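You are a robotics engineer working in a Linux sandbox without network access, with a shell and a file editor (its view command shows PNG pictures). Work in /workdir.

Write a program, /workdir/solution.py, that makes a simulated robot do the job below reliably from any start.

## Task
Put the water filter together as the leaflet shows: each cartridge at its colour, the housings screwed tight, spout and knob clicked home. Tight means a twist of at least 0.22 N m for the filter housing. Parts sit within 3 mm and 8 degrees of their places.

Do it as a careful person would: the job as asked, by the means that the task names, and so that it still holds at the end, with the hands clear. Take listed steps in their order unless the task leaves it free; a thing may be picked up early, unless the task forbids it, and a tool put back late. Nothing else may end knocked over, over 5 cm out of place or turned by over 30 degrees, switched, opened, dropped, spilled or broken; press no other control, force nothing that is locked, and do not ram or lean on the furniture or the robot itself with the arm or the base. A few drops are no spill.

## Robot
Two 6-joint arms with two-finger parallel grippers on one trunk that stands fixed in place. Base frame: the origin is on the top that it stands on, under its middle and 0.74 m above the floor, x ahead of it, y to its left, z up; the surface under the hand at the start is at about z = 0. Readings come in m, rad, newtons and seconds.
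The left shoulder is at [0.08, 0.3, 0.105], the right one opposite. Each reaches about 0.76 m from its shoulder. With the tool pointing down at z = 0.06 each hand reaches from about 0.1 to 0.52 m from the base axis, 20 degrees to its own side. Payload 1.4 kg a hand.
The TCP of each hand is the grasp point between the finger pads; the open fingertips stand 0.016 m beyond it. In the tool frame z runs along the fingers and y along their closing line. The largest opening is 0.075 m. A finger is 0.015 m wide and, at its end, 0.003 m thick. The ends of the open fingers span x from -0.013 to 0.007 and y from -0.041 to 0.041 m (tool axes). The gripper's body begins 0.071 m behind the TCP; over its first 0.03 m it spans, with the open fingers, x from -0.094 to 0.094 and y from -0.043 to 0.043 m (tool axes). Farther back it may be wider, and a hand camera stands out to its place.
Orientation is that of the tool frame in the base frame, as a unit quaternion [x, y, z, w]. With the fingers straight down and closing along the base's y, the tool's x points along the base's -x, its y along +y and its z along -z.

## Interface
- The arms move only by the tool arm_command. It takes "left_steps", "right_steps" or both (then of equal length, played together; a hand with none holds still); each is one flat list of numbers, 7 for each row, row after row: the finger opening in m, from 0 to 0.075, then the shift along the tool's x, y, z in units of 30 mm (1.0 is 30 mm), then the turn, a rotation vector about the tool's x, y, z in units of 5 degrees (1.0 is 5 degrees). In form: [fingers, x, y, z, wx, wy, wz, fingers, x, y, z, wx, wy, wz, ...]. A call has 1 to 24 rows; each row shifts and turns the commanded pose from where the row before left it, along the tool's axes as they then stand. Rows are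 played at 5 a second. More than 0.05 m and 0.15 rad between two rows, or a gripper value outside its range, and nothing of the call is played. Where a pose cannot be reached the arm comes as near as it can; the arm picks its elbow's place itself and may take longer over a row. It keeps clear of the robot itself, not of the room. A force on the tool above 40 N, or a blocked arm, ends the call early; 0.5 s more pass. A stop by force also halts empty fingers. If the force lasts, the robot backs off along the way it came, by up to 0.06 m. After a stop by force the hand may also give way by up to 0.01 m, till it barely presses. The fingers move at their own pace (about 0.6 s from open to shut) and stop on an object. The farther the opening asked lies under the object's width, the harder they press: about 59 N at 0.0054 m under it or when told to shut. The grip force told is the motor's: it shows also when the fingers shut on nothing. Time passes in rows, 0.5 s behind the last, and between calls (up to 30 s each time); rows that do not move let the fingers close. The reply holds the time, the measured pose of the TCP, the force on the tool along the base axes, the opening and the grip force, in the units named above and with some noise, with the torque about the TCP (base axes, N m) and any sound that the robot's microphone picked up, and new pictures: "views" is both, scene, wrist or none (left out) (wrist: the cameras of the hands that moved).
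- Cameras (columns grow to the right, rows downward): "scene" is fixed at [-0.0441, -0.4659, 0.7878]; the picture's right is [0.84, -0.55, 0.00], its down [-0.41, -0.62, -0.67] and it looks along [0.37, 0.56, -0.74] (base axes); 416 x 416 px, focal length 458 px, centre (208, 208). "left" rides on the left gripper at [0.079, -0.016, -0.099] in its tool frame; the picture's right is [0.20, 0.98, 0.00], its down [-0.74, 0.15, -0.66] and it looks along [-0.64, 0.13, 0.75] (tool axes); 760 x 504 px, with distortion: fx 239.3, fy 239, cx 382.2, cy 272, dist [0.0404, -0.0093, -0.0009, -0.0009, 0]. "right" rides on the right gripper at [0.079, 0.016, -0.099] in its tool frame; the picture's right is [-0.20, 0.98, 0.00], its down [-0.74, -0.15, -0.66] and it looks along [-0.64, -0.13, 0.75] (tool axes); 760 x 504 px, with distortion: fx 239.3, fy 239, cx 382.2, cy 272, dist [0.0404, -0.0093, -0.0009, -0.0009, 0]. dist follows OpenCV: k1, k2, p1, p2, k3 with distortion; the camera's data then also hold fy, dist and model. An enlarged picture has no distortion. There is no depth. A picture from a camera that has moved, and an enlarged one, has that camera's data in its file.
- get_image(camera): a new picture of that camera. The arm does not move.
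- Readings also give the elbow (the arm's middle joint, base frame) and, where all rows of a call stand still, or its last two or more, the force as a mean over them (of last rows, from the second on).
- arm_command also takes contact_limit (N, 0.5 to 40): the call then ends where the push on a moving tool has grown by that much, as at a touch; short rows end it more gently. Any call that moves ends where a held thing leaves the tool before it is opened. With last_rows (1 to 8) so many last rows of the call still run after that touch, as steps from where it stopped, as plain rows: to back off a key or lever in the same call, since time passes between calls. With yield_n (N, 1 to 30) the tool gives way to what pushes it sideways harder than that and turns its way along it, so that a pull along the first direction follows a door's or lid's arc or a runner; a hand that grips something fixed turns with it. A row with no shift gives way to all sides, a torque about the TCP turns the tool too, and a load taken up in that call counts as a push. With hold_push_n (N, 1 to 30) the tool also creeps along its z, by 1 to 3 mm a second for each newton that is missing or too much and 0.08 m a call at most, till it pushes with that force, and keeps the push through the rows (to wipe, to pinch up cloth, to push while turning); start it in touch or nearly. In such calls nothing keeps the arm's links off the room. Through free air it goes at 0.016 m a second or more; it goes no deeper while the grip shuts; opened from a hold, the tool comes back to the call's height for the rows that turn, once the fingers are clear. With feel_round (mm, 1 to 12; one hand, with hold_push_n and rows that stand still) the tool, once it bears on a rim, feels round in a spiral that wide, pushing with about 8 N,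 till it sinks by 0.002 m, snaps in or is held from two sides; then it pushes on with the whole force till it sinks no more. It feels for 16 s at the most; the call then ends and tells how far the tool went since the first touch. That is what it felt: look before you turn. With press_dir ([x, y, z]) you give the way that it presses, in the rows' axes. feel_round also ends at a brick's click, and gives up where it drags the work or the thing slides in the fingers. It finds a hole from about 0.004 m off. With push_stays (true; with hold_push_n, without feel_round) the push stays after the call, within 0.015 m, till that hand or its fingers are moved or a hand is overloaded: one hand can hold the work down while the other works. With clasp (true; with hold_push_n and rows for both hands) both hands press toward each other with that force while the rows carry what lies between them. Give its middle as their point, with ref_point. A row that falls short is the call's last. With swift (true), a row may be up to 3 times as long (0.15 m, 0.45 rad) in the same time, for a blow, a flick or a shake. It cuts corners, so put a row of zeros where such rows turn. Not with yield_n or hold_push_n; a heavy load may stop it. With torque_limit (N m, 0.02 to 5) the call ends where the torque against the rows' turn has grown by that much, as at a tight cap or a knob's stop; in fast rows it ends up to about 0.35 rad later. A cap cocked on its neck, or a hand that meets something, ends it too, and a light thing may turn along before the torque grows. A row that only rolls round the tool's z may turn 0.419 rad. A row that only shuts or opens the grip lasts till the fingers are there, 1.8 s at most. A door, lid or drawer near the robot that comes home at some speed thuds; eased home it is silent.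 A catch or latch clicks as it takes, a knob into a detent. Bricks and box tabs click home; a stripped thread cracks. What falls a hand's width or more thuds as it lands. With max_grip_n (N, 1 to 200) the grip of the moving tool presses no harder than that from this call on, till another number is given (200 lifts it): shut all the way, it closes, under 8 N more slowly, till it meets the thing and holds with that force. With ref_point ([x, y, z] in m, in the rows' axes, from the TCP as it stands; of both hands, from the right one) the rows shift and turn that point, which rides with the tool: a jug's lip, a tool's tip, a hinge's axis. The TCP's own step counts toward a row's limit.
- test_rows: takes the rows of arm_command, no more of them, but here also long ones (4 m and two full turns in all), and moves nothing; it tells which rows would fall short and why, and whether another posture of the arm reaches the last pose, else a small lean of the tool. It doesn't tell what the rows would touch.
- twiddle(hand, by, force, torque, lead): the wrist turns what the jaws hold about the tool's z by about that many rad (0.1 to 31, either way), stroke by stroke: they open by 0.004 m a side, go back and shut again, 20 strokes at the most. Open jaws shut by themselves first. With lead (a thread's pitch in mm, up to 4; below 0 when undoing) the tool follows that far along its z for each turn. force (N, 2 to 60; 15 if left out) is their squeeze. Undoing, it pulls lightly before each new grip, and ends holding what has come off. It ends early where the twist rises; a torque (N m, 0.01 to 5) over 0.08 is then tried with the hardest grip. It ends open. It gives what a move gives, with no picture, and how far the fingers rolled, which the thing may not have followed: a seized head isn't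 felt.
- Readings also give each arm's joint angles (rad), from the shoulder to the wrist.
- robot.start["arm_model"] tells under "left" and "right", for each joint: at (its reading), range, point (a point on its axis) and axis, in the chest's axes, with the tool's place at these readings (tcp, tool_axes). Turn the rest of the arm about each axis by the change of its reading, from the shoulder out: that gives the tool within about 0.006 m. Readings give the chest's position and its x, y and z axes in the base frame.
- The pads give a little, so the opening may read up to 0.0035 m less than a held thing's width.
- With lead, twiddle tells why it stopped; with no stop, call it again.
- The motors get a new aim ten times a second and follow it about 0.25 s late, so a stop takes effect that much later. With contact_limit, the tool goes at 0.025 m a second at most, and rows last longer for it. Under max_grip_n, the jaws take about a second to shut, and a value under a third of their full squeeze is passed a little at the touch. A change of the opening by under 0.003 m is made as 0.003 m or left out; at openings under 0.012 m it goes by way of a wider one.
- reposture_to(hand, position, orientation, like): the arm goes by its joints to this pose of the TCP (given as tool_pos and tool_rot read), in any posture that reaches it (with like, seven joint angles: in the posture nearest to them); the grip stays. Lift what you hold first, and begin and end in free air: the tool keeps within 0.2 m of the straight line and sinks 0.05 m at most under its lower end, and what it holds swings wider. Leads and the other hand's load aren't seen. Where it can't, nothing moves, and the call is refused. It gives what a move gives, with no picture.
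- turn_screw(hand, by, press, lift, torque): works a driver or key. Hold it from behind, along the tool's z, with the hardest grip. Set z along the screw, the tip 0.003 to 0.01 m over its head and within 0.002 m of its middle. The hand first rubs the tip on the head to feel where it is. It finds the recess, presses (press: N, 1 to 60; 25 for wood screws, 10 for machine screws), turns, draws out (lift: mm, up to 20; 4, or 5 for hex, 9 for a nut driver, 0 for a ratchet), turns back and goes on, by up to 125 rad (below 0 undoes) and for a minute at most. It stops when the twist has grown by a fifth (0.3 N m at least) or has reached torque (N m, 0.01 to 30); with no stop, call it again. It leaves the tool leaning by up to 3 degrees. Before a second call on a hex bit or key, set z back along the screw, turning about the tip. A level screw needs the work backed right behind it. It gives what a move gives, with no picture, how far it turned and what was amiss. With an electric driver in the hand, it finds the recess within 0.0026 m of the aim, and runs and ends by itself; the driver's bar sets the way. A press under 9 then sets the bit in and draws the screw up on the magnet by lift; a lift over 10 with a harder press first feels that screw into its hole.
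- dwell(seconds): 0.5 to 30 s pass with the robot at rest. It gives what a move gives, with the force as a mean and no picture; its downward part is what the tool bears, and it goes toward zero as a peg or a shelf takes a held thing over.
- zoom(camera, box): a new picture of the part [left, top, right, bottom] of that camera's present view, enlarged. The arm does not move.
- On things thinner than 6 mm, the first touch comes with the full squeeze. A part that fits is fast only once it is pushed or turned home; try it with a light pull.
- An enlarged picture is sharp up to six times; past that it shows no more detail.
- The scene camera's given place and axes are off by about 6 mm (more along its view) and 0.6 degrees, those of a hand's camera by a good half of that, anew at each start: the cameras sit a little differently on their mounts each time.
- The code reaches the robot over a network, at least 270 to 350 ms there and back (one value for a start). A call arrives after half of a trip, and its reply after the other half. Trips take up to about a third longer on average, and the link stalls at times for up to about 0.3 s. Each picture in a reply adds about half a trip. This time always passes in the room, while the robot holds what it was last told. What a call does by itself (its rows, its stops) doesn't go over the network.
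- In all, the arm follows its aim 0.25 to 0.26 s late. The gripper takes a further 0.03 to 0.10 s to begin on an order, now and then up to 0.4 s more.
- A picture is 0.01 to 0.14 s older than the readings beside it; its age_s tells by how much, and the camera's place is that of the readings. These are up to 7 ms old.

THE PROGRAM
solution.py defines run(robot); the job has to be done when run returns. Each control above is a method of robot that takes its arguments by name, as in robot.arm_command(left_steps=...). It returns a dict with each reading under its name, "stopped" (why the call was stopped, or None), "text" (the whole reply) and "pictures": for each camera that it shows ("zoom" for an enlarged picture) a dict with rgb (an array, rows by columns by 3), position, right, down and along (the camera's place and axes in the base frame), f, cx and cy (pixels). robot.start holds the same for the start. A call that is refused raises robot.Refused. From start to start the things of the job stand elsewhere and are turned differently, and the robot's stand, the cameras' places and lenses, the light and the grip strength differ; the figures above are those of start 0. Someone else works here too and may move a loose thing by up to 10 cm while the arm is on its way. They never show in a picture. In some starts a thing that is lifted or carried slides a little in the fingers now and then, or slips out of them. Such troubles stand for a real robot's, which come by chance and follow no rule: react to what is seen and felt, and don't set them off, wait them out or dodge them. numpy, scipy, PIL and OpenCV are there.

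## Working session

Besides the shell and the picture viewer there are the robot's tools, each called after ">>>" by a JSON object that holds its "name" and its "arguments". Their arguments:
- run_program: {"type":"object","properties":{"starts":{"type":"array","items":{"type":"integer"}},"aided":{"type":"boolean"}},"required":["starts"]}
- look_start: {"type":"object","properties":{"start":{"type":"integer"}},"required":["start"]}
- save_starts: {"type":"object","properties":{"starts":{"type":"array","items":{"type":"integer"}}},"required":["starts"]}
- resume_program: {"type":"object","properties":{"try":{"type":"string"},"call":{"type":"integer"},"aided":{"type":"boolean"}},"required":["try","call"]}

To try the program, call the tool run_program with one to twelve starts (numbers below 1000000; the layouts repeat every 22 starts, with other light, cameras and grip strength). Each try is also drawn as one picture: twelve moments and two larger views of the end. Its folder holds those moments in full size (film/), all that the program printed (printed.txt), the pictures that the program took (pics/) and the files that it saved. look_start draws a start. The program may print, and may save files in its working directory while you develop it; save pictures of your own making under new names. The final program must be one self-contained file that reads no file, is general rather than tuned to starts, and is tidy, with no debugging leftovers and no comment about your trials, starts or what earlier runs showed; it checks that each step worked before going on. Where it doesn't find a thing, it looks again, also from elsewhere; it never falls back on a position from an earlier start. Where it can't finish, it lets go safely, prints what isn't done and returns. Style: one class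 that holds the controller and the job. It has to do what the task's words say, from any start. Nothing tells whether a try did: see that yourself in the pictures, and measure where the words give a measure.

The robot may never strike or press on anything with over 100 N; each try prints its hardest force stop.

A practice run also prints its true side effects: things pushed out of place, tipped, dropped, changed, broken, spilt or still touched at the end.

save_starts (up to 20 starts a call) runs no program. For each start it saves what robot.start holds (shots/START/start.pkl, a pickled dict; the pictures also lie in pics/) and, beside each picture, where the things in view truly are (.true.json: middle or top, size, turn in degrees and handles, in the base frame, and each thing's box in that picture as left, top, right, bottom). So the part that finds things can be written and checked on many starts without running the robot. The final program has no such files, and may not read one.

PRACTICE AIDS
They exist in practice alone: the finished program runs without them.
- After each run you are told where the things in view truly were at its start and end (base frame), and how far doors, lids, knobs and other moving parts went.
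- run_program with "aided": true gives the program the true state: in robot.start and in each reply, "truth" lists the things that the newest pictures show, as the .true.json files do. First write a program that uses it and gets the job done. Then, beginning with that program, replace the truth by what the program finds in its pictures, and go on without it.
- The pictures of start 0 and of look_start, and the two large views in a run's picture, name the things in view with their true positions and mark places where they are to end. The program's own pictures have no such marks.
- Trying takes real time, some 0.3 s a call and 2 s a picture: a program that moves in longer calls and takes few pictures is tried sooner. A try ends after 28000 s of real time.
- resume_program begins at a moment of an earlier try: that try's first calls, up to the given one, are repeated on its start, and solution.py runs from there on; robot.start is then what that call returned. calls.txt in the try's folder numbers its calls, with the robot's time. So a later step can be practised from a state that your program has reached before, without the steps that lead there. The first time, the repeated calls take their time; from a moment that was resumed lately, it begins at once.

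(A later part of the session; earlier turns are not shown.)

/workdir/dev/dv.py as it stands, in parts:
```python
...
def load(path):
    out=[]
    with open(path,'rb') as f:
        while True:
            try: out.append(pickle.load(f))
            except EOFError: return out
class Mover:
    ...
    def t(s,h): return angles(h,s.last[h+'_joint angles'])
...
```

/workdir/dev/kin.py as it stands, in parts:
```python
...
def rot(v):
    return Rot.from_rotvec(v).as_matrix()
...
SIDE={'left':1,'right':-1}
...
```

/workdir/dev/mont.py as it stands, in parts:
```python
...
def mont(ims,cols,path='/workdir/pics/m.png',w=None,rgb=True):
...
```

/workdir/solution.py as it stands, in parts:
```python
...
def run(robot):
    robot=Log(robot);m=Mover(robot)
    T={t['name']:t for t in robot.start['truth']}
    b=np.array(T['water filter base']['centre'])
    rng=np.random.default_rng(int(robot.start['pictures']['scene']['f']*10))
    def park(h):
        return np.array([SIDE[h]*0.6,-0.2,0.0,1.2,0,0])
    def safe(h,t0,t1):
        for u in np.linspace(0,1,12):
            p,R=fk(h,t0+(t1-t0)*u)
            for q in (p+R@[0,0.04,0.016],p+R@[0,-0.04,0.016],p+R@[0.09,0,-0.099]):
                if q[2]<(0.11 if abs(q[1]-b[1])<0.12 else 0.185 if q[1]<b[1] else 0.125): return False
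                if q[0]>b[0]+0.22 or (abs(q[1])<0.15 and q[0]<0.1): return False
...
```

View /workdir/pics/m.png

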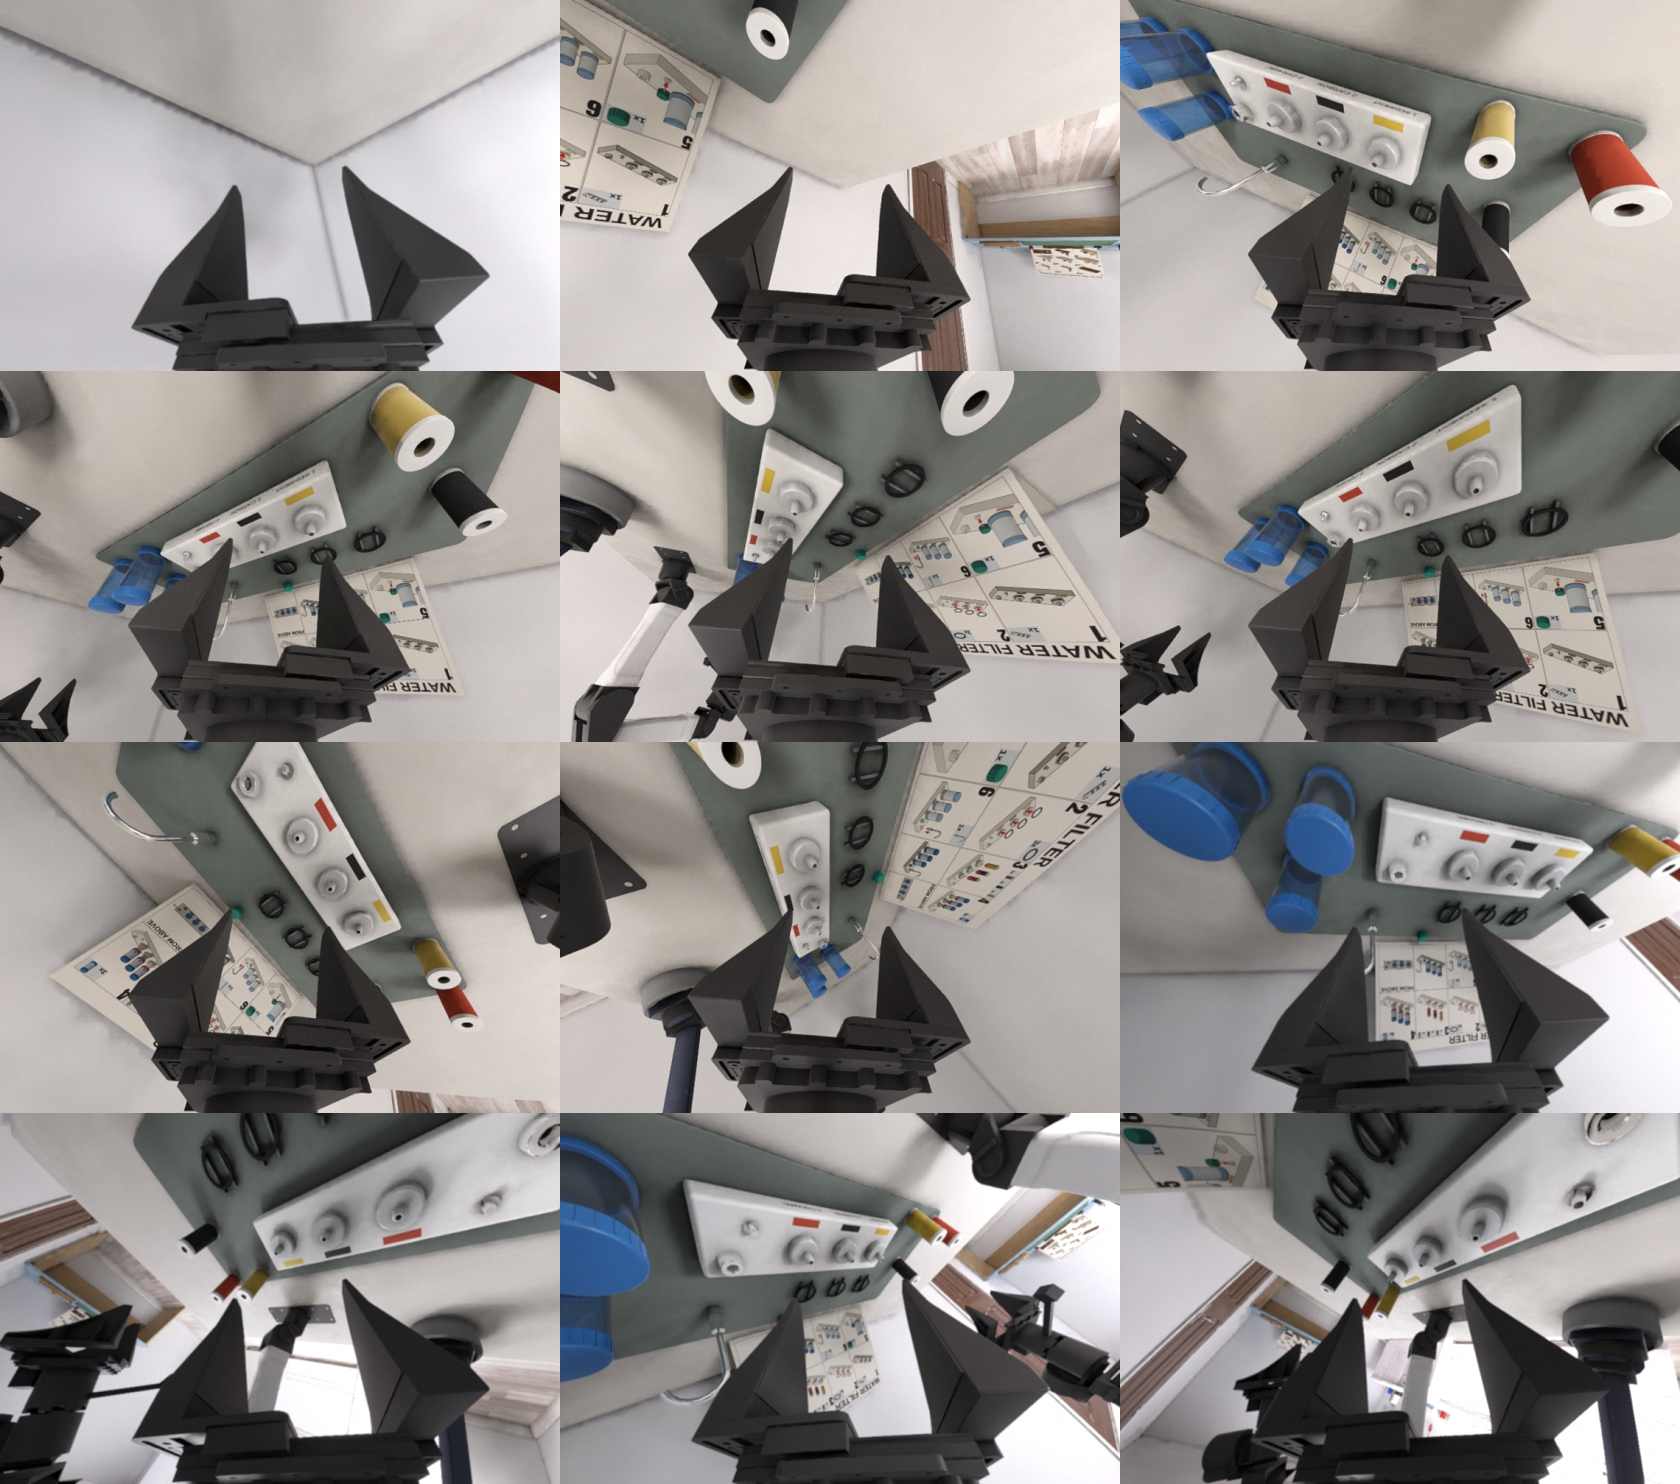

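```bash
cd /workdir/dev; cat > cam.py <<'E'
from kin import *
import cv2
class View:
    def __init__(s,pic):
        s.rgb=pic['rgb'];s.c=np.array(pic['position'],float)
        U,_,V=np.linalg.svd(np.array([pic['right'],pic['down'],pic['along']]).T);s.C=U@V
        s.f=np.array([pic['f'],pic.get('fy',pic['f'])]);s.o=np.array([pic['cx'],pic['cy']],float)
        s.dist=pic.get('dist')
        s.off=0.5
    def proj(s,P,c=None,C=None):
        d=(np.asarray(P)-(s.c if c is None else c))@(s.C if C is None else C)
        n=d[...,:2]/np.maximum(d[...,2:],1e-3)
        if s.dist is not None:
            k1,k2,p1,p2,k3=s.dist;x,y=n[...,0],n[...,1];r=np.minimum(x*x+y*y,4.5);k=1+r*(k1+r*(k2+r*k3))
            n=np.stack([x*k+2*p1*x*y+p2*(r+2*x*x),y*k+p1*(r+2*y*y)+2*p2*x*y],-1)
        return n*s.f+s.o-s.off
    def rect(s,o,ex,ey,w,h,res):
        u,v=np.meshgrid(np.arange(w),np.arange(h))
        P=np.asarray(o)+u[...,None]*res*np.asarray(ex)+v[...,None]*res*np.asarray(ey)
        m=s.proj(P).astype(np.float32)
        return cv2.remap(s.rgb,m[...,0],m[...,1],cv2.INTER_CUBIC)
E
python3 - <<'E'
from dv import *;from mont import *;from cam import *
ims=[]
for run in ('005_start8','005_start1','005_start7'):
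    L=load(f'../runs/{run}/log.pkl')
    b=[t for t in L[0][2]['truth'] if t['name']=='water filter base'][0]['centre']
    zs=[View(r['pictures']['zoom']) for n,k,r in L if n=='zoom']
    im=np.max([v.rect([b[0]+0.07,b[1]+0.2,0.042],-Y,-X,1600,560,0.00025) for v in zs],0).copy()
    for y in range(-180,200,20): cv2.line(im,(int(800-y*4),0),(int(800-y*4),12),(255,0,0));cv2.putText(im,str(y),(int(790-y*4),26),0,0.45,(255,255,0))
    for x in range(-60,70,10): cv2.line(im,(0,int(280-x*4)),(12,int(280-x*4)),(255,0,0));cv2.putText(im,str(x),(14,int(284-x*4)),0,0.45,(255,255,0))
    ims.append(im)
mont(ims,1)
E
```

```text
(no output)
```

View /workdir/pics/m.png

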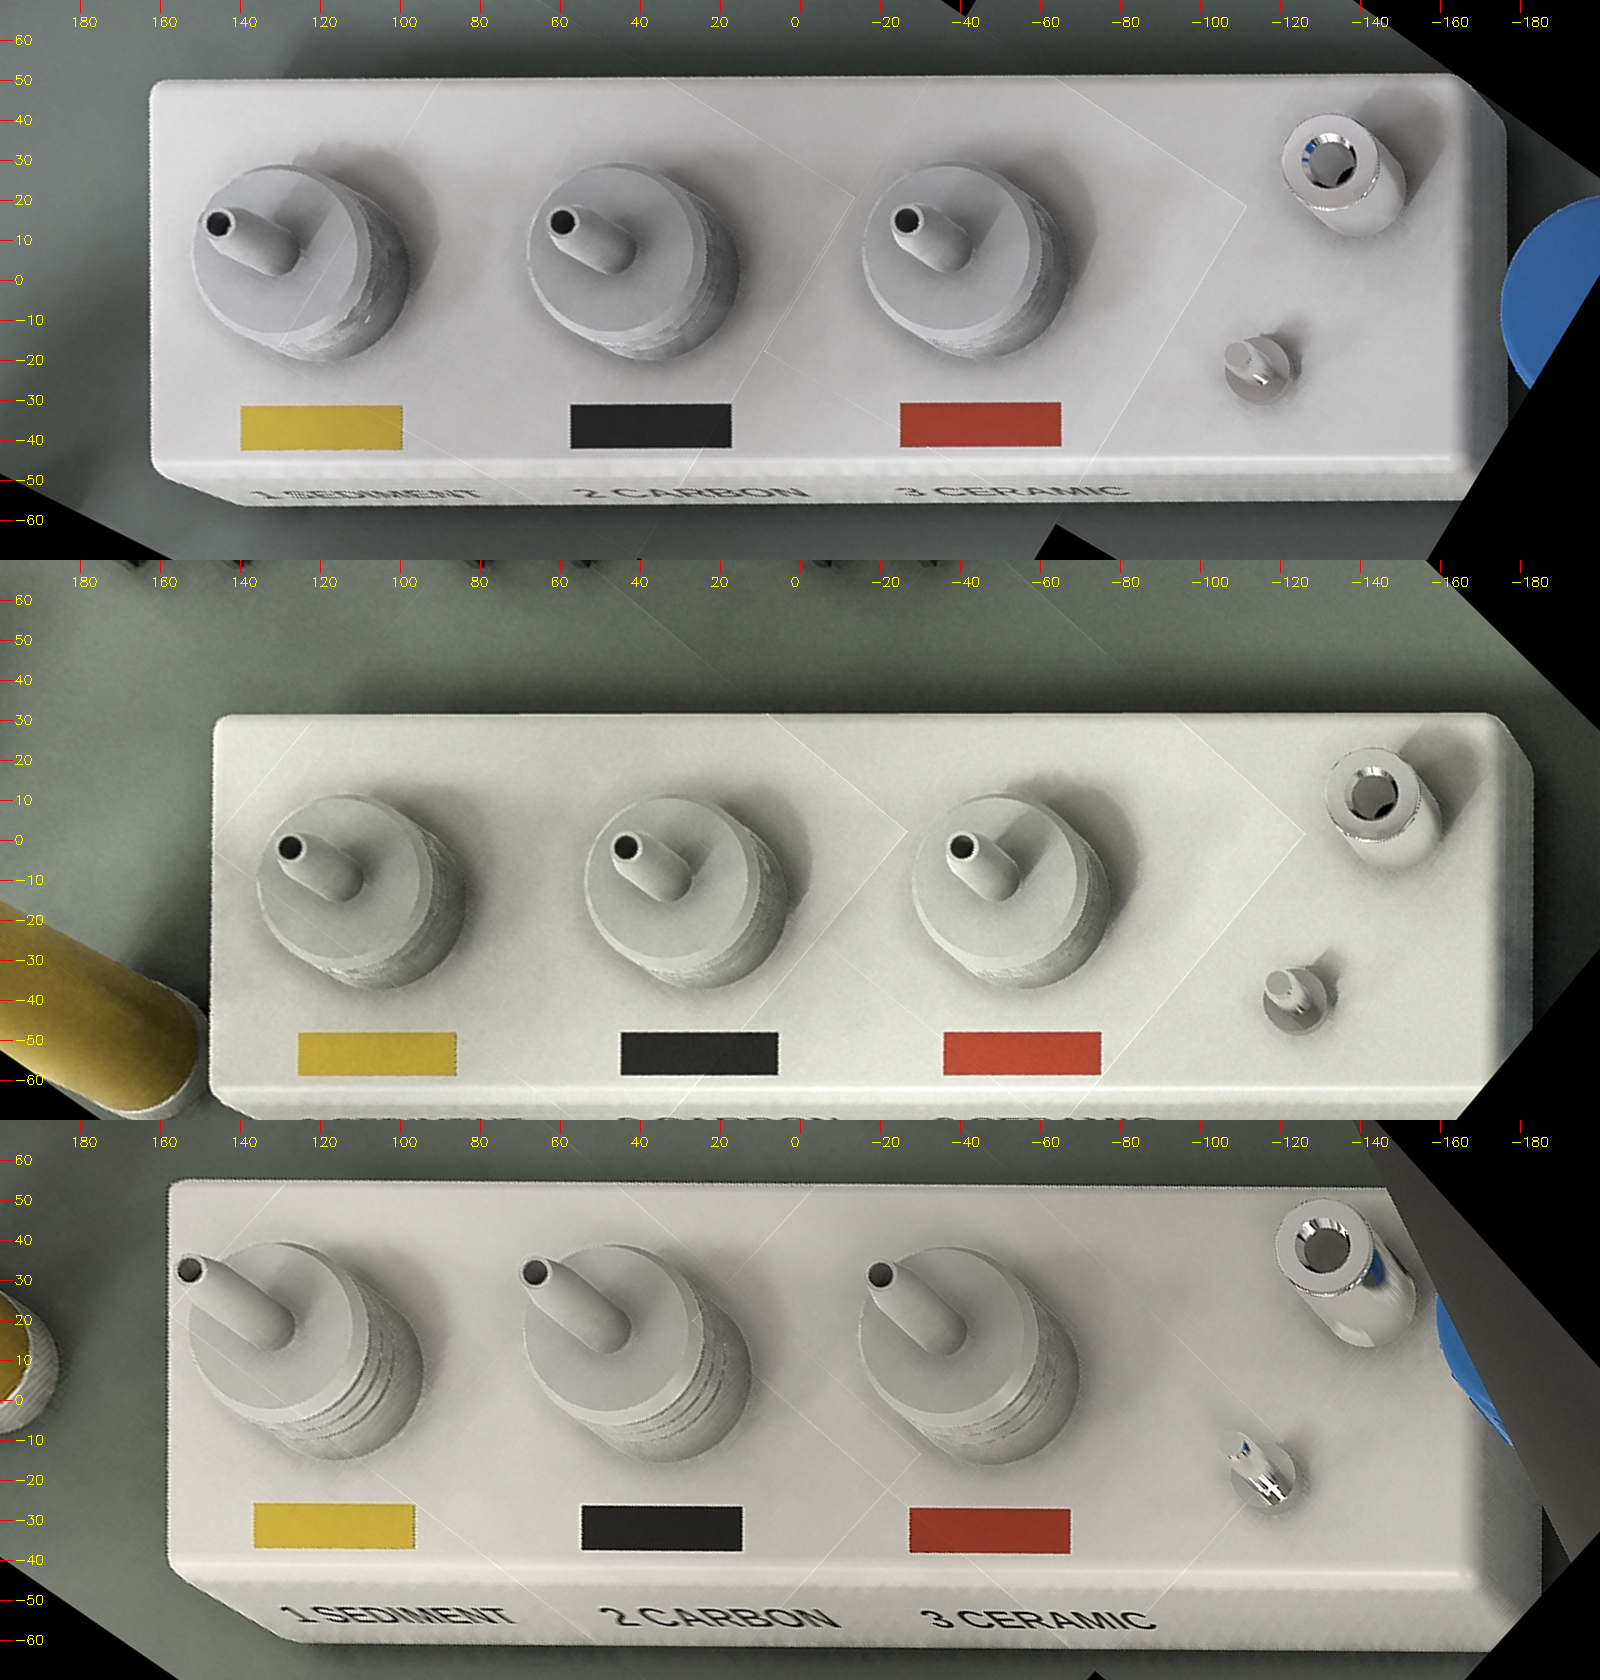

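```bash
cd /workdir/dev; cat > edges.py <<'E'
from cam import *
from scipy.optimize import least_squares
LUM=np.array([1,1,1.])/3;DARK=-LUM
def unit(v): return v/np.maximum(np.linalg.norm(v,axis=-1,keepdims=True),1e-12)
def line(a,b,n,N,w,ok=True):
    a=np.asarray(a,float);b=np.asarray(b,float);u=((np.arange(n)+.5)/n)[:,None]
    o=np.ones((n,1))
    return np.hstack([a+u*(b-a),o*unit(b-a),o*N,o*w,o*ok])
def circle(c,r,n,w,sign=1,ok=True):
    a=np.arange(n)*2*np.pi/n;d=np.c_[np.cos(a),np.sin(a),0*a];o=np.ones((n,1))
    return np.hstack([np.asarray(c)+r*d,np.cross(Z,d),sign*d,o*w,o*np.reshape(ok,(-1,1))])
def rod(a,b,r,n1,n2,eye,n,w):
    """outline of a rounded edge between faces n1,n2"""
    a=np.asarray(a,float);b=np.asarray(b,float);t=unit(b-a);e=eye-a;e=e-t*(e@t);d=np.linalg.norm(e);e/=d
    s=np.cross(t,e);s*=np.sign(s@(n1+n2)) or 1
    N=e*r/d+s*np.sqrt(max(1-(r/d)**2,0))
    return line(a+r*N,b+r*N,n,N,w,N@n1>=0 and N@n2>=0)
def box(c,half,r,inset,eye,step,w,bottom=None):
    out=[];c=np.asarray(c,float);h=np.asarray(half,float)-r
    for i,j in ((0,1),(1,0)):
        n=int(2*round(half[j],2)/step);I=np.eye(3)[i];J=np.eye(3)[j]*(half[j]-inset)
        for s in (1,-1):
            for z in (1,-1):
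                m=c+s*I*h[i]+z*Z*h[2]
                out.append(rod(m-J,m+J,r,s*I,z*Z,eye,n,w))
    return np.vstack(out)
YEL=np.array([0,.2,.8]);RED=np.array([0,.6,.4])
G0=dict(top=0.042,rb=0.004,lx=-0.038,lw=0.0055,ll=0.02,y0=0.122,pitch=0.082,nx=0.0,hz=0.081,hr=0.003,rB=0.002,bx=0.075,by=0.0)
def station(g,eye):
    out=[box([0,0,(0.01+g['top'])/2],[0.05,0.165,(g['top']-0.01)/2],g['rb'],0.008,eye,0.008,LUM),
         box([g['bx'],g['by'],0.005],[0.165,0.36,0.005],g['rB'],0.025,eye,0.016,DARK)]
    for k,w in enumerate((YEL,LUM,RED)):
        y=g['y0']-k*g['pitch'];c=np.array([g['lx'],y,g['top']])
        for s in (1,-1):
            out.append(line(c+s*g['lw']*X-0.017*Y,c+s*g['lw']*X+0.017*Y,8,s*X,-w))
            out.append(line(c+s*g['ll']*Y-0.004*X,c+s*g['ll']*Y+0.004*X,4,s*Y,-w))
        out.append(circle([g['nx'],y,g['hz']],g['hr'],8,DARK))
    return np.vstack(out)
def measure(v,E,reach,free=None,c=None,C=None,least=12):
    P=E[:,:3];uv=v.proj(P,c,C);t=unit(v.proj(P+1e-4*E[:,3:6],c,C)-uv);n=np.c_[t[:,1],-t[:,0]]
    n*=np.sign(np.sum(n*(v.proj(P+1e-4*E[:,6:9],c,C)-uv),1))[:,None]
    H,W=v.rgb.shape[:2];cc=v.c if c is None else c;CC=v.C if C is None else C
    ok=(E[:,12]>0)&(uv[:,0]>3)&(uv[:,0]<W-4)&(uv[:,1]>3)&(uv[:,1]<H-4)&(unit(P-cc)@CC[:,2]>0.4)
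    if free is not None:
        ij=np.clip(np.rint(uv).astype(int),0,[W-1,H-1]);ok&=free[ij[:,1],ij[:,0]]
    s=np.arange(-reach-1.5,reach+1.6,0.5)
    if not hasattr(v,'img'): v.img=cv2.GaussianBlur(v.rgb.astype(np.float32),(0,0),0.6)
    prof=0
    for k in (-1,0,1):
        m=((uv+k*t)[:,None]+s[None,:,None]*n[:,None]).astype(np.float32)
        prof=prof+np.einsum('nsk,nk->ns',cv2.remap(v.img,m[...,0],m[...,1],cv2.INTER_LINEAR,borderMode=cv2.BORDER_REPLICATE),E[:,9:12])/3
    g=prof[:,:-4]-prof[:,4:];s=s[2:-2]
    peak=(g[:,1:-1]>=g[:,:-2])&(g[:,1:-1]>g[:,2:])
    i=np.argmax(np.where(peak,g[:,1:-1],0)/(1+0.5*(s[1:-1]/reach)**2),1)+1;r=np.arange(len(i))
    a,b,d=g[r,i-1],g[r,i],g[r,i+1]
    off=s[i]+0.25*np.clip((a-d)/np.minimum(a-2*b+d,-1e-6),-1,1)
    seen=ok&peak[r,i-1]&(b>least)
    return uv+off[:,None]*n,n,seen,ok
def draw(v,E,k=1,meas=None,c=None,C=None):
    im=cv2.resize(v.rgb,None,fx=k,fy=k,interpolation=cv2.INTER_CUBIC)
    uv=v.proj(E[:,:3],c,C)
    for i,p in enumerate(uv):
        if E[i,12]>0 and abs(p).max()<2000:
            col=(255,0,255) if meas is None or not meas[i] else (0,255,0)
            cv2.circle(im,tuple(np.rint(((p+.5)*k-.5)*8).astype(int)),8,col,-1,cv2.LINE_AA,3)
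    return im
def coarse(v,b,free,ang=8,step=1.):
    """search the camera's turn that best lays the model on the picture"""
    im=cv2.GaussianBlur(v.rgb.astype(np.float32),(0,0),0.7)
    E=station(G0,v.c-b);E=E[E[:,12]>0];E[:,:3]+=b;H,W=im.shape[:2]
    best=(-1e9,None)
    fs=v.f[0]/239
    for width,span,st in ((3.0,ang,1.2),(1.5,1.2,0.4)):
        C0=v.C if best[1] is None else best[1];best=(-1e9,None)
        gr=np.arange(-span,span+.01,st)
        P=E[:,:3];D=P-v.c;e=unit(D);Nn=unit(E[:,6:9]-e*np.sum(E[:,6:9]*e,1)[:,None]);T=unit(E[:,3:6]-e*np.sum(E[:,3:6]*e,1)[:,None]);Nn=unit(Nn-T*np.sum(Nn*T,1)[:,None])
        pin=e-Nn*width/239;pout=e+Nn*width/239
        for a in gr[::1]:
            rv=np.radians([[x,y,a] for x in gr for y in gr]);Cs=C0@Rot.from_rotvec(rv).as_matrix()
            val=[]
            for p in (pin,pout):
                m=v.proj(p[None],0*X,Cs).astype(np.float32)
                val.append(np.einsum('snk,nk->sn',cv2.remap(im,m[...,0],m[...,1],cv2.INTER_LINEAR,borderMode=cv2.BORDER_REPLICATE),E[:,9:12]))
            fr=cv2.remap(free.astype(np.uint8),m[...,0],m[...,1],cv2.INTER_NEAREST)
            sc=(np.clip(val[0]-val[1],-30,50)*fr).sum(1)
            if sc.max()>best[0]: best=(sc.max(),Cs[sc.argmax()])
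    return best[1]
def fit_cam(v,b,free,g=G0,sched=(8,5,3,2,2),k=1):
    for reach in sched:
        E=station(g,v.c-b);E[:,:3]+=b
        q,n,seen,ok=measure(v,E,reach*k,free)
        P=E[seen,:3];q=q[seen];n=n[seen];c0,C0=v.c,v.C
        f=lambda x:np.r_[np.sum((v.proj(P,c0+x[:3],rot(x[3:])@C0)-q)*n,1),x[:3]/0.01,x[3:]/0.05]
        r=least_squares(f,np.zeros(6),loss='cauchy',f_scale=reach*k/5,x_scale=[.001]*3+[.004]*3,max_nfev=15)
        v.c=c0+r.x[:3];v.C=rot(r.x[3:])@C0
    res=r.fun[:-6];good=seen.copy();good[seen]=abs(res)<1*k
    return E,good,ok,np.median(abs(res))*1.48
E
cat > t1.py <<'E'
from dv import *;from mont import *;from edges import *
import sys
out=[];ims=[]
for run in sys.argv[1:]:
    L=load(f'../runs/{run}/log.pkl')
    b=np.array([t for t in L[0][2]['truth'] if t['name']=='water filter base'][0]['centre'])*[1,1,0]
    for h in SIDE:
        R=[r for n,k,r in L if h in r.get('pictures',{})]
        mx=np.percentile([r['pictures'][h]['rgb'].mean(2) for r in R],85,axis=0)
        free=cv2.dilate((mx<95).astype(np.uint8),np.ones((9,9)))==0
        free[:200]=True
        for r in R:
            v=View(r['pictures'][h]);c0,C0=v.c,v.C
            d=unit(b-c0)@C0
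            if d[2]<0.45 or d[1]>0.15: continue
            v.C=coarse(v,b,free)
            E,good,ok,rms=fit_cam(v,b,free)
            print(run,h,good.sum(),ok.sum(),round(rms,2),((v.c-c0)*1000).round(1),Rot.from_matrix(v.C@C0.T).as_rotvec(degrees=True).round(2))
            ims.append(draw(v,E,1,good));del v.img
            out.append(dict(run=run,h=h,v=v,b=b,free=free,c0=c0,C0=C0,r={k:x for k,x in r.items() if k!='pictures'},frac=good.sum()/ok.sum()))
pickle.dump(out,open('views.pkl','wb'))
mont(ims[2:40:7],2)
E
time python3 t1.py 005_start8 005_start1 005_start7 > t1.txt; awk 'NR%4==0' t1.txt
```

```text
005_start8 left 225 282 0.37 [-0.3  8.7 -3.7] [ 2.4  -0.7  -0.96]
005_start8 left 206 282 0.32 [  1.    7.5 -10.9] [ 2.14 -0.6   0.02]
005_start8 left 237 285 0.29 [-2.7  4.9 -7.9] [ 2.19 -1.01 -0.15]
005_start8 left 228 284 0.3 [ 1.1  7.7 -7.3] [ 2.49 -1.3  -0.68]
005_start8 right 214 299 0.31 [  3.2   1.6 -18.9] [-0.42 -0.06 -0.69]
005_start8 right 175 228 0.3 [ 0.4 11.1 -9.9] [-0.49 -0.25 -0.74]
005_start8 right 181 239 0.37 [ -2.4  11.1 -13.5] [-1.22 -0.59 -0.9 ]
005_start8 right 191 260 0.3 [ -0.2  10.5 -18.9] [-0.99 -0.95 -0.95]
005_start8 right 217 296 0.37 [ 2.7  8.9 -7.6] [-0.36 -0.07 -0.45]
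005_start8 right 235 297 0.37 [  2.6   4.3 -17. ] [-0.61 -0.34 -0.25]
005_start1 left 200 259 0.37 [-7.3  3.7 -6.5] [-0.75  1.25  1.36]
005_start1 left 207 294 0.46 [-7.9 -0.1 -3.2] [-0.64  0.62  1.32]
005_start1 left 221 274 0.22 [ -8.   10.4 -10.1] [-0.36  0.04  1.58]
005_start1 left 216 291 0.38 [-2.6 -0.9  1.3] [-0.07  1.11  1.22]
005_start1 left 233 304 0.38 [-6.9 -0.7 -3.9] [-0.85  1.    0.61]
005_start1 right 221 279 0.45 [-15.1   5.5  -4.4] [ 0.44 -0.64 -2.32]
005_start1 right 228 327 0.35 [-9.5  1.  -9.1] [ 1.59 -0.79 -1.29]
005_start1 right 229 288 0.34 [-13.1   5.6  -6.9] [ 0.21 -0.33 -1.77]
005_start1 right 202 304 0.3 [-14.7  -0.7 -12.6] [ 1.32 -0.38 -0.58]
005_start1 right 216 269 0.35 [-12.4  -2.5  -5.9] [ 0.15 -1.1  -2.46]
005_start1 right 187 266 0.33 [-12.3   1.2  -6. ] [ 0.79 -0.02 -0.81]
005_start7 left 212 297 0.45 [-11.5  -2.9 -10.4] [-1.52 -3.59  1.97]
005_start7 left 195 308 0.42 [-9.7 -0.  -3.7] [-2.77 -1.14  0.71]
005_start7 left 190 279 0.42 [-6.8  2.9 -4.1] [-2.24 -1.37  0.9 ]
005_start7 left 192 289 0.43 [-8.6  2.6 -1.5] [-2.23 -0.63  0.89]
005_start7 left 151 299 0.37 [-7.8  6.6 -3.7] [ 0.54 -3.03  1.64]
005_start7 left 196 293 0.43 [-8.5  2.5 -0.3] [-0.15 -1.95  1.56]
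005_start7 right 218 261 0.32 [-12.9   4.   -5.2] [ 1.86 -1.57  0.25]
005_start7 right 229 268 0.5 [-7.5 -0.3 -3.4] [ 1.8  -0.97  0.23]
005_start7 right 234 280 0.28 [-9.5  1.4 -1. ] [ 2.1  -1.36  0.42]
005_start7 right 208 271 0.25 [-8.3  0.4 -4.9] [ 1.03 -2.31  0.22]
005_start7 right 244 287 0.33 [-10.1   1.3  -1.7] [ 1.73 -1.84  0.31]
real	0m44.870s
user	0m37.320s
sys	0m7.623s
```

View /workdir/pics/m.png

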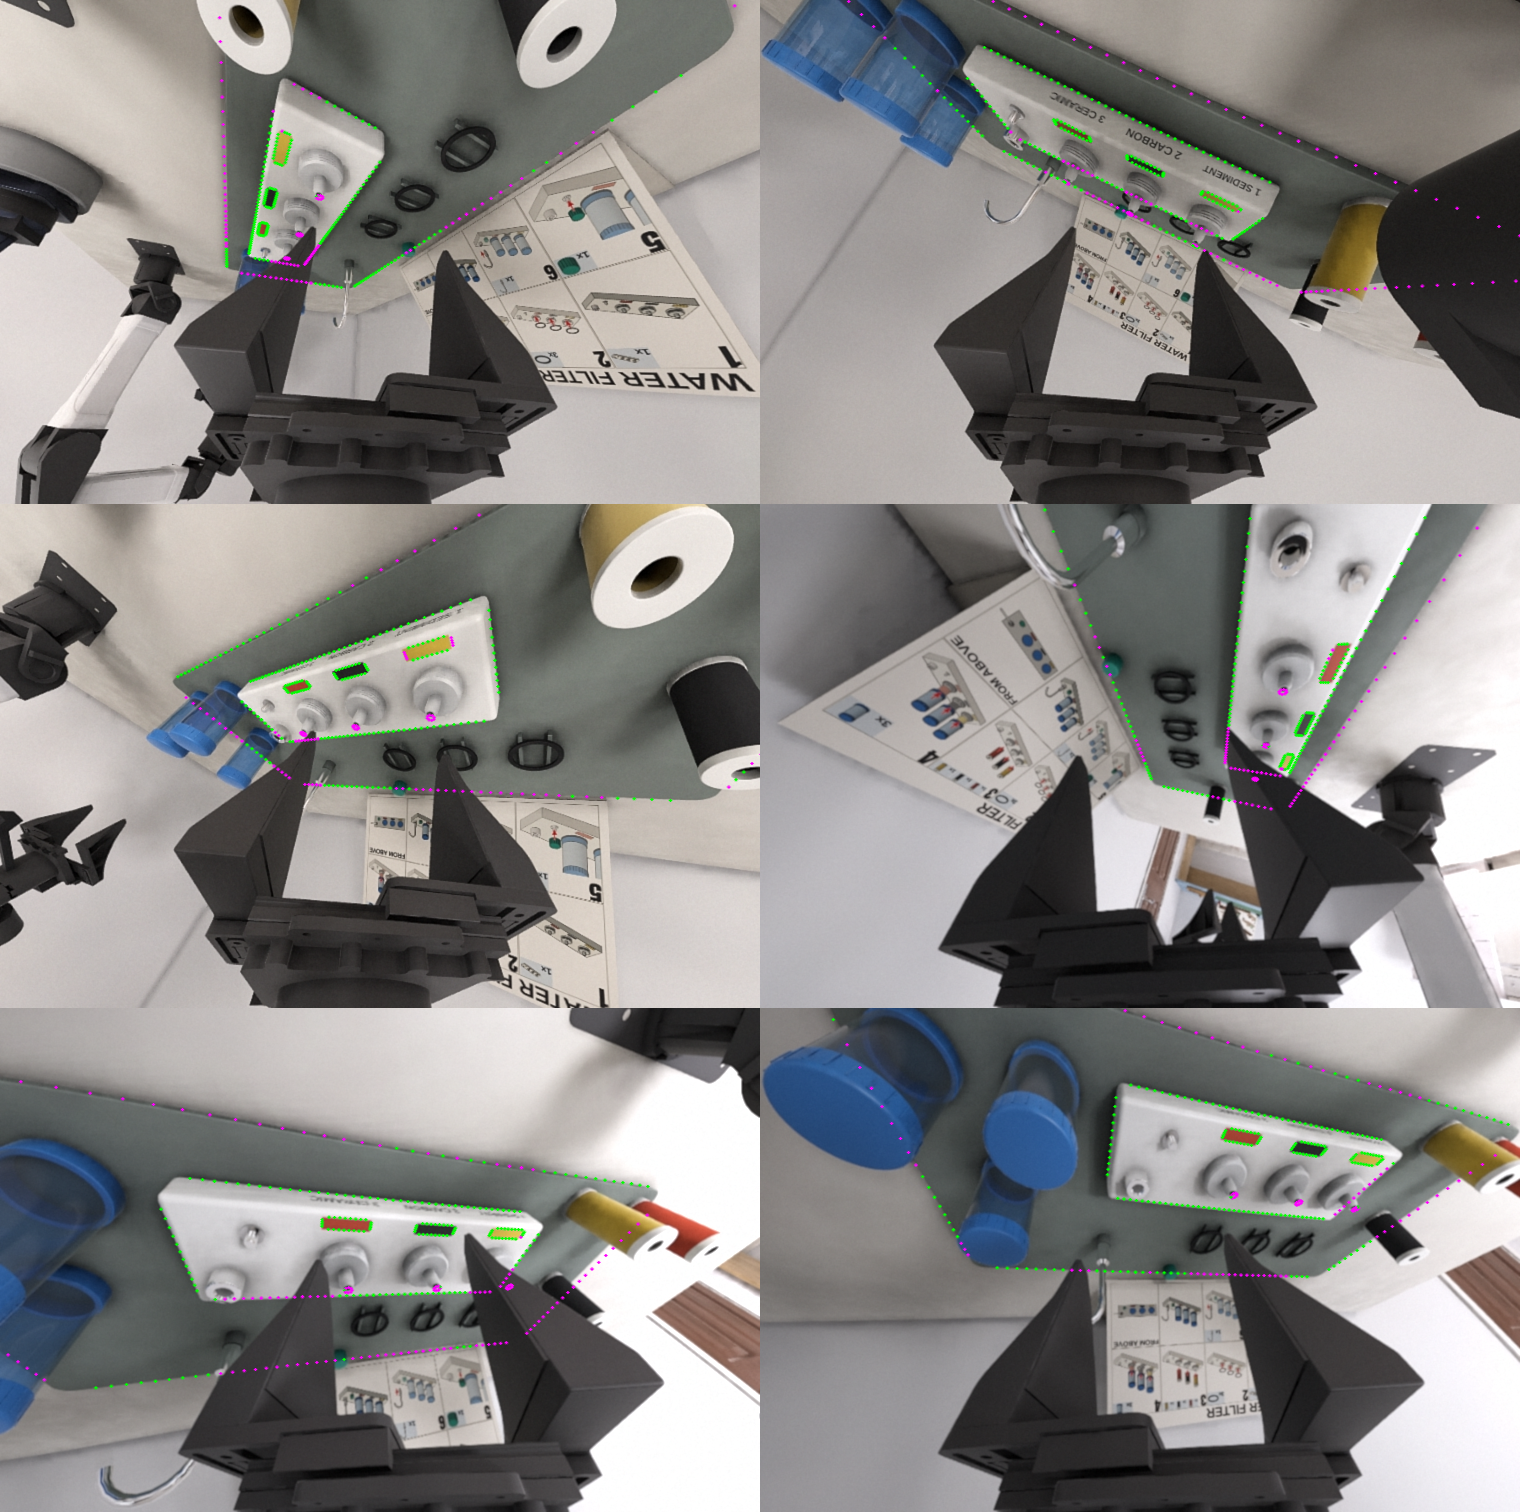

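```bash
cd /workdir/dev; cat > t2.py <<'E'
from dv import *;from mont import *;from edges import *
V=[o for o in pickle.load(open('views.pkl','rb')) if o['frac']>0.55]
g=dict(G0);g['top']=0.045
keys=list(g)
groups=sorted({(o['run'],o['h']) for o in V})
I={k:np.zeros(4) for k in groups}
import sys
FREE=len(sys.argv)>1
def setintr(v,x):
    v.f=np.array([239.3,239.0])*(1+x[0]);v.o=np.array([382.2,272.0])+x[1:3]*100;v.dist=[0.0404+x[3],-0.0093,-0.0009,-0.0009,0]
for it,reach in enumerate((5,4,3,2,2,2,2)):
    n_g=len(keys)+4*len(groups);H=np.zeros((n_g,n_g));B=np.zeros(n_g);st=[];allr=[]
    for o in V:
        v=o['v'];b=o['b'];gi=groups.index((o['run'],o['h']));x0=I[groups[gi]];setintr(v,x0)
        E=station(g,v.c-b);E[:,:3]+=b
        q,n,seen,ok=measure(v,E,reach,o['free']);del v.img
        f=lambda P,c=None,C=None:np.sum((v.proj(P[seen,:3],c,C)-q[seen])*n[seen],1)
        r=f(E);Jc=np.array([(f(E,v.c+1e-5*e)-r)/1e-5 for e in np.eye(3)]+[(f(E,None,rot(1e-5*e)@v.C)-r)/1e-5 for e in np.eye(3)]).T
        Jg=np.zeros((len(r),n_g))
        for j,k in enumerate(keys):
            E2=station({**g,k:g[k]+1e-5},v.c-b);E2[:,:3]+=b;Jg[:,j]=(f(E2)-r)/1e-5
        if FREE:
          for j in range(4):
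            setintr(v,x0+1e-5*np.eye(4)[j]);Jg[:,len(keys)+4*gi+j]=(f(E)-r)/1e-5
        setintr(v,x0)
        w=1/(1+(r/(reach/4))**2);A=np.linalg.inv(Jc.T@(w[:,None]*Jc)+np.eye(6)*100);W=Jc.T@(w[:,None]*Jg)
        H+=Jg.T@(w[:,None]*Jg)-W.T@A@W;B+=Jg.T@(w*r)-W.T@A@(Jc.T@(w*r));st.append((A,W,Jc.T@(w*r)));allr.append(r)
    dg=-np.linalg.solve(H+np.eye(n_g)*100,B)
    for j,k in enumerate(keys): g[k]+=dg[j]
    for j,k in enumerate(groups): I[k]+=dg[len(keys)+4*j:][:4]
    for o,(A,W,bc) in zip(V,st):
        d=-A@(bc+W@dg);o['v'].c=o['v'].c+d[:3];o['v'].C=rot(d[3:])@o['v'].C
    print(it,np.median(abs(np.concatenate(allr)))*1.48,{k:round(float(x)*1000,2) for k,x in g.items()})
for k in I: print(k,I[k])
pickle.dump((V,g),open('views2.pkl' if FREE else 'views1.pkl','wb'))
E
python3 t2.py | tail -8 & python3 t2.py free > t2.txt; wait; tail -8 t2.txt
```

```text
5 0.2257911338073317 {'top': 45.29, 'rb': 5.91, 'lx': -38.62, 'lw': 5.39, 'll': 19.9, 'y0': 120.03, 'pitch': 82.02, 'nx': -0.04, 'hz': 79.82, 'hr': 2.5, 'rB': 3.03, 'bx': 74.29, 'by': -0.56}
6 0.22128591657047197 {'top': 45.32, 'rb': 5.91, 'lx': -38.62, 'lw': 5.39, 'll': 19.9, 'y0': 120.02, 'pitch': 82.02, 'nx': -0.04, 'hz': 79.84, 'hr': 2.5, 'rB': 3.11, 'bx': 74.28, 'by': -0.53}
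('005_start1', 'left') [0. 0. 0. 0.]
('005_start1', 'right') [0. 0. 0. 0.]
('005_start7', 'left') [0. 0. 0. 0.]
('005_start7', 'right') [0. 0. 0. 0.]
('005_start8', 'left') [0. 0. 0. 0.]
('005_start8', 'right') [0. 0. 0. 0.]
5 0.2285436290308905 {'top': 45.3, 'rb': 5.92, 'lx': -38.57, 'lw': 5.39, 'll': 19.88, 'y0': 119.94, 'pitch': 81.96, 'nx': 0.03, 'hz': 79.82, 'hr': 2.5, 'rB': 2.72, 'bx': 74.34, 'by': -0.44}
6 0.22371237239073438 {'top': 45.34, 'rb': 5.92, 'lx': -38.58, 'lw': 5.39, 'll': 19.88, 'y0': 119.92, 'pitch': 81.97, 'nx': 0.03, 'hz': 79.85, 'hr': 2.5, 'rB': 2.77, 'bx': 74.32, 'by': -0.45}
('005_start1', 'left') [-0.007   0.0082 -0.0107 -0.0006]
('005_start1', 'right') [-0.0005 -0.0004 -0.0096 -0.0002]
('005_start7', 'left') [-0.0065  0.0032 -0.0109  0.0006]
('005_start7', 'right') [ 0.0027 -0.0035 -0.0082  0.0005]
('005_start8', 'left') [-0.0065  0.0045 -0.0093 -0.0007]
('005_start8', 'right') [-0.004  -0.0032  0.0028 -0.0017]
```

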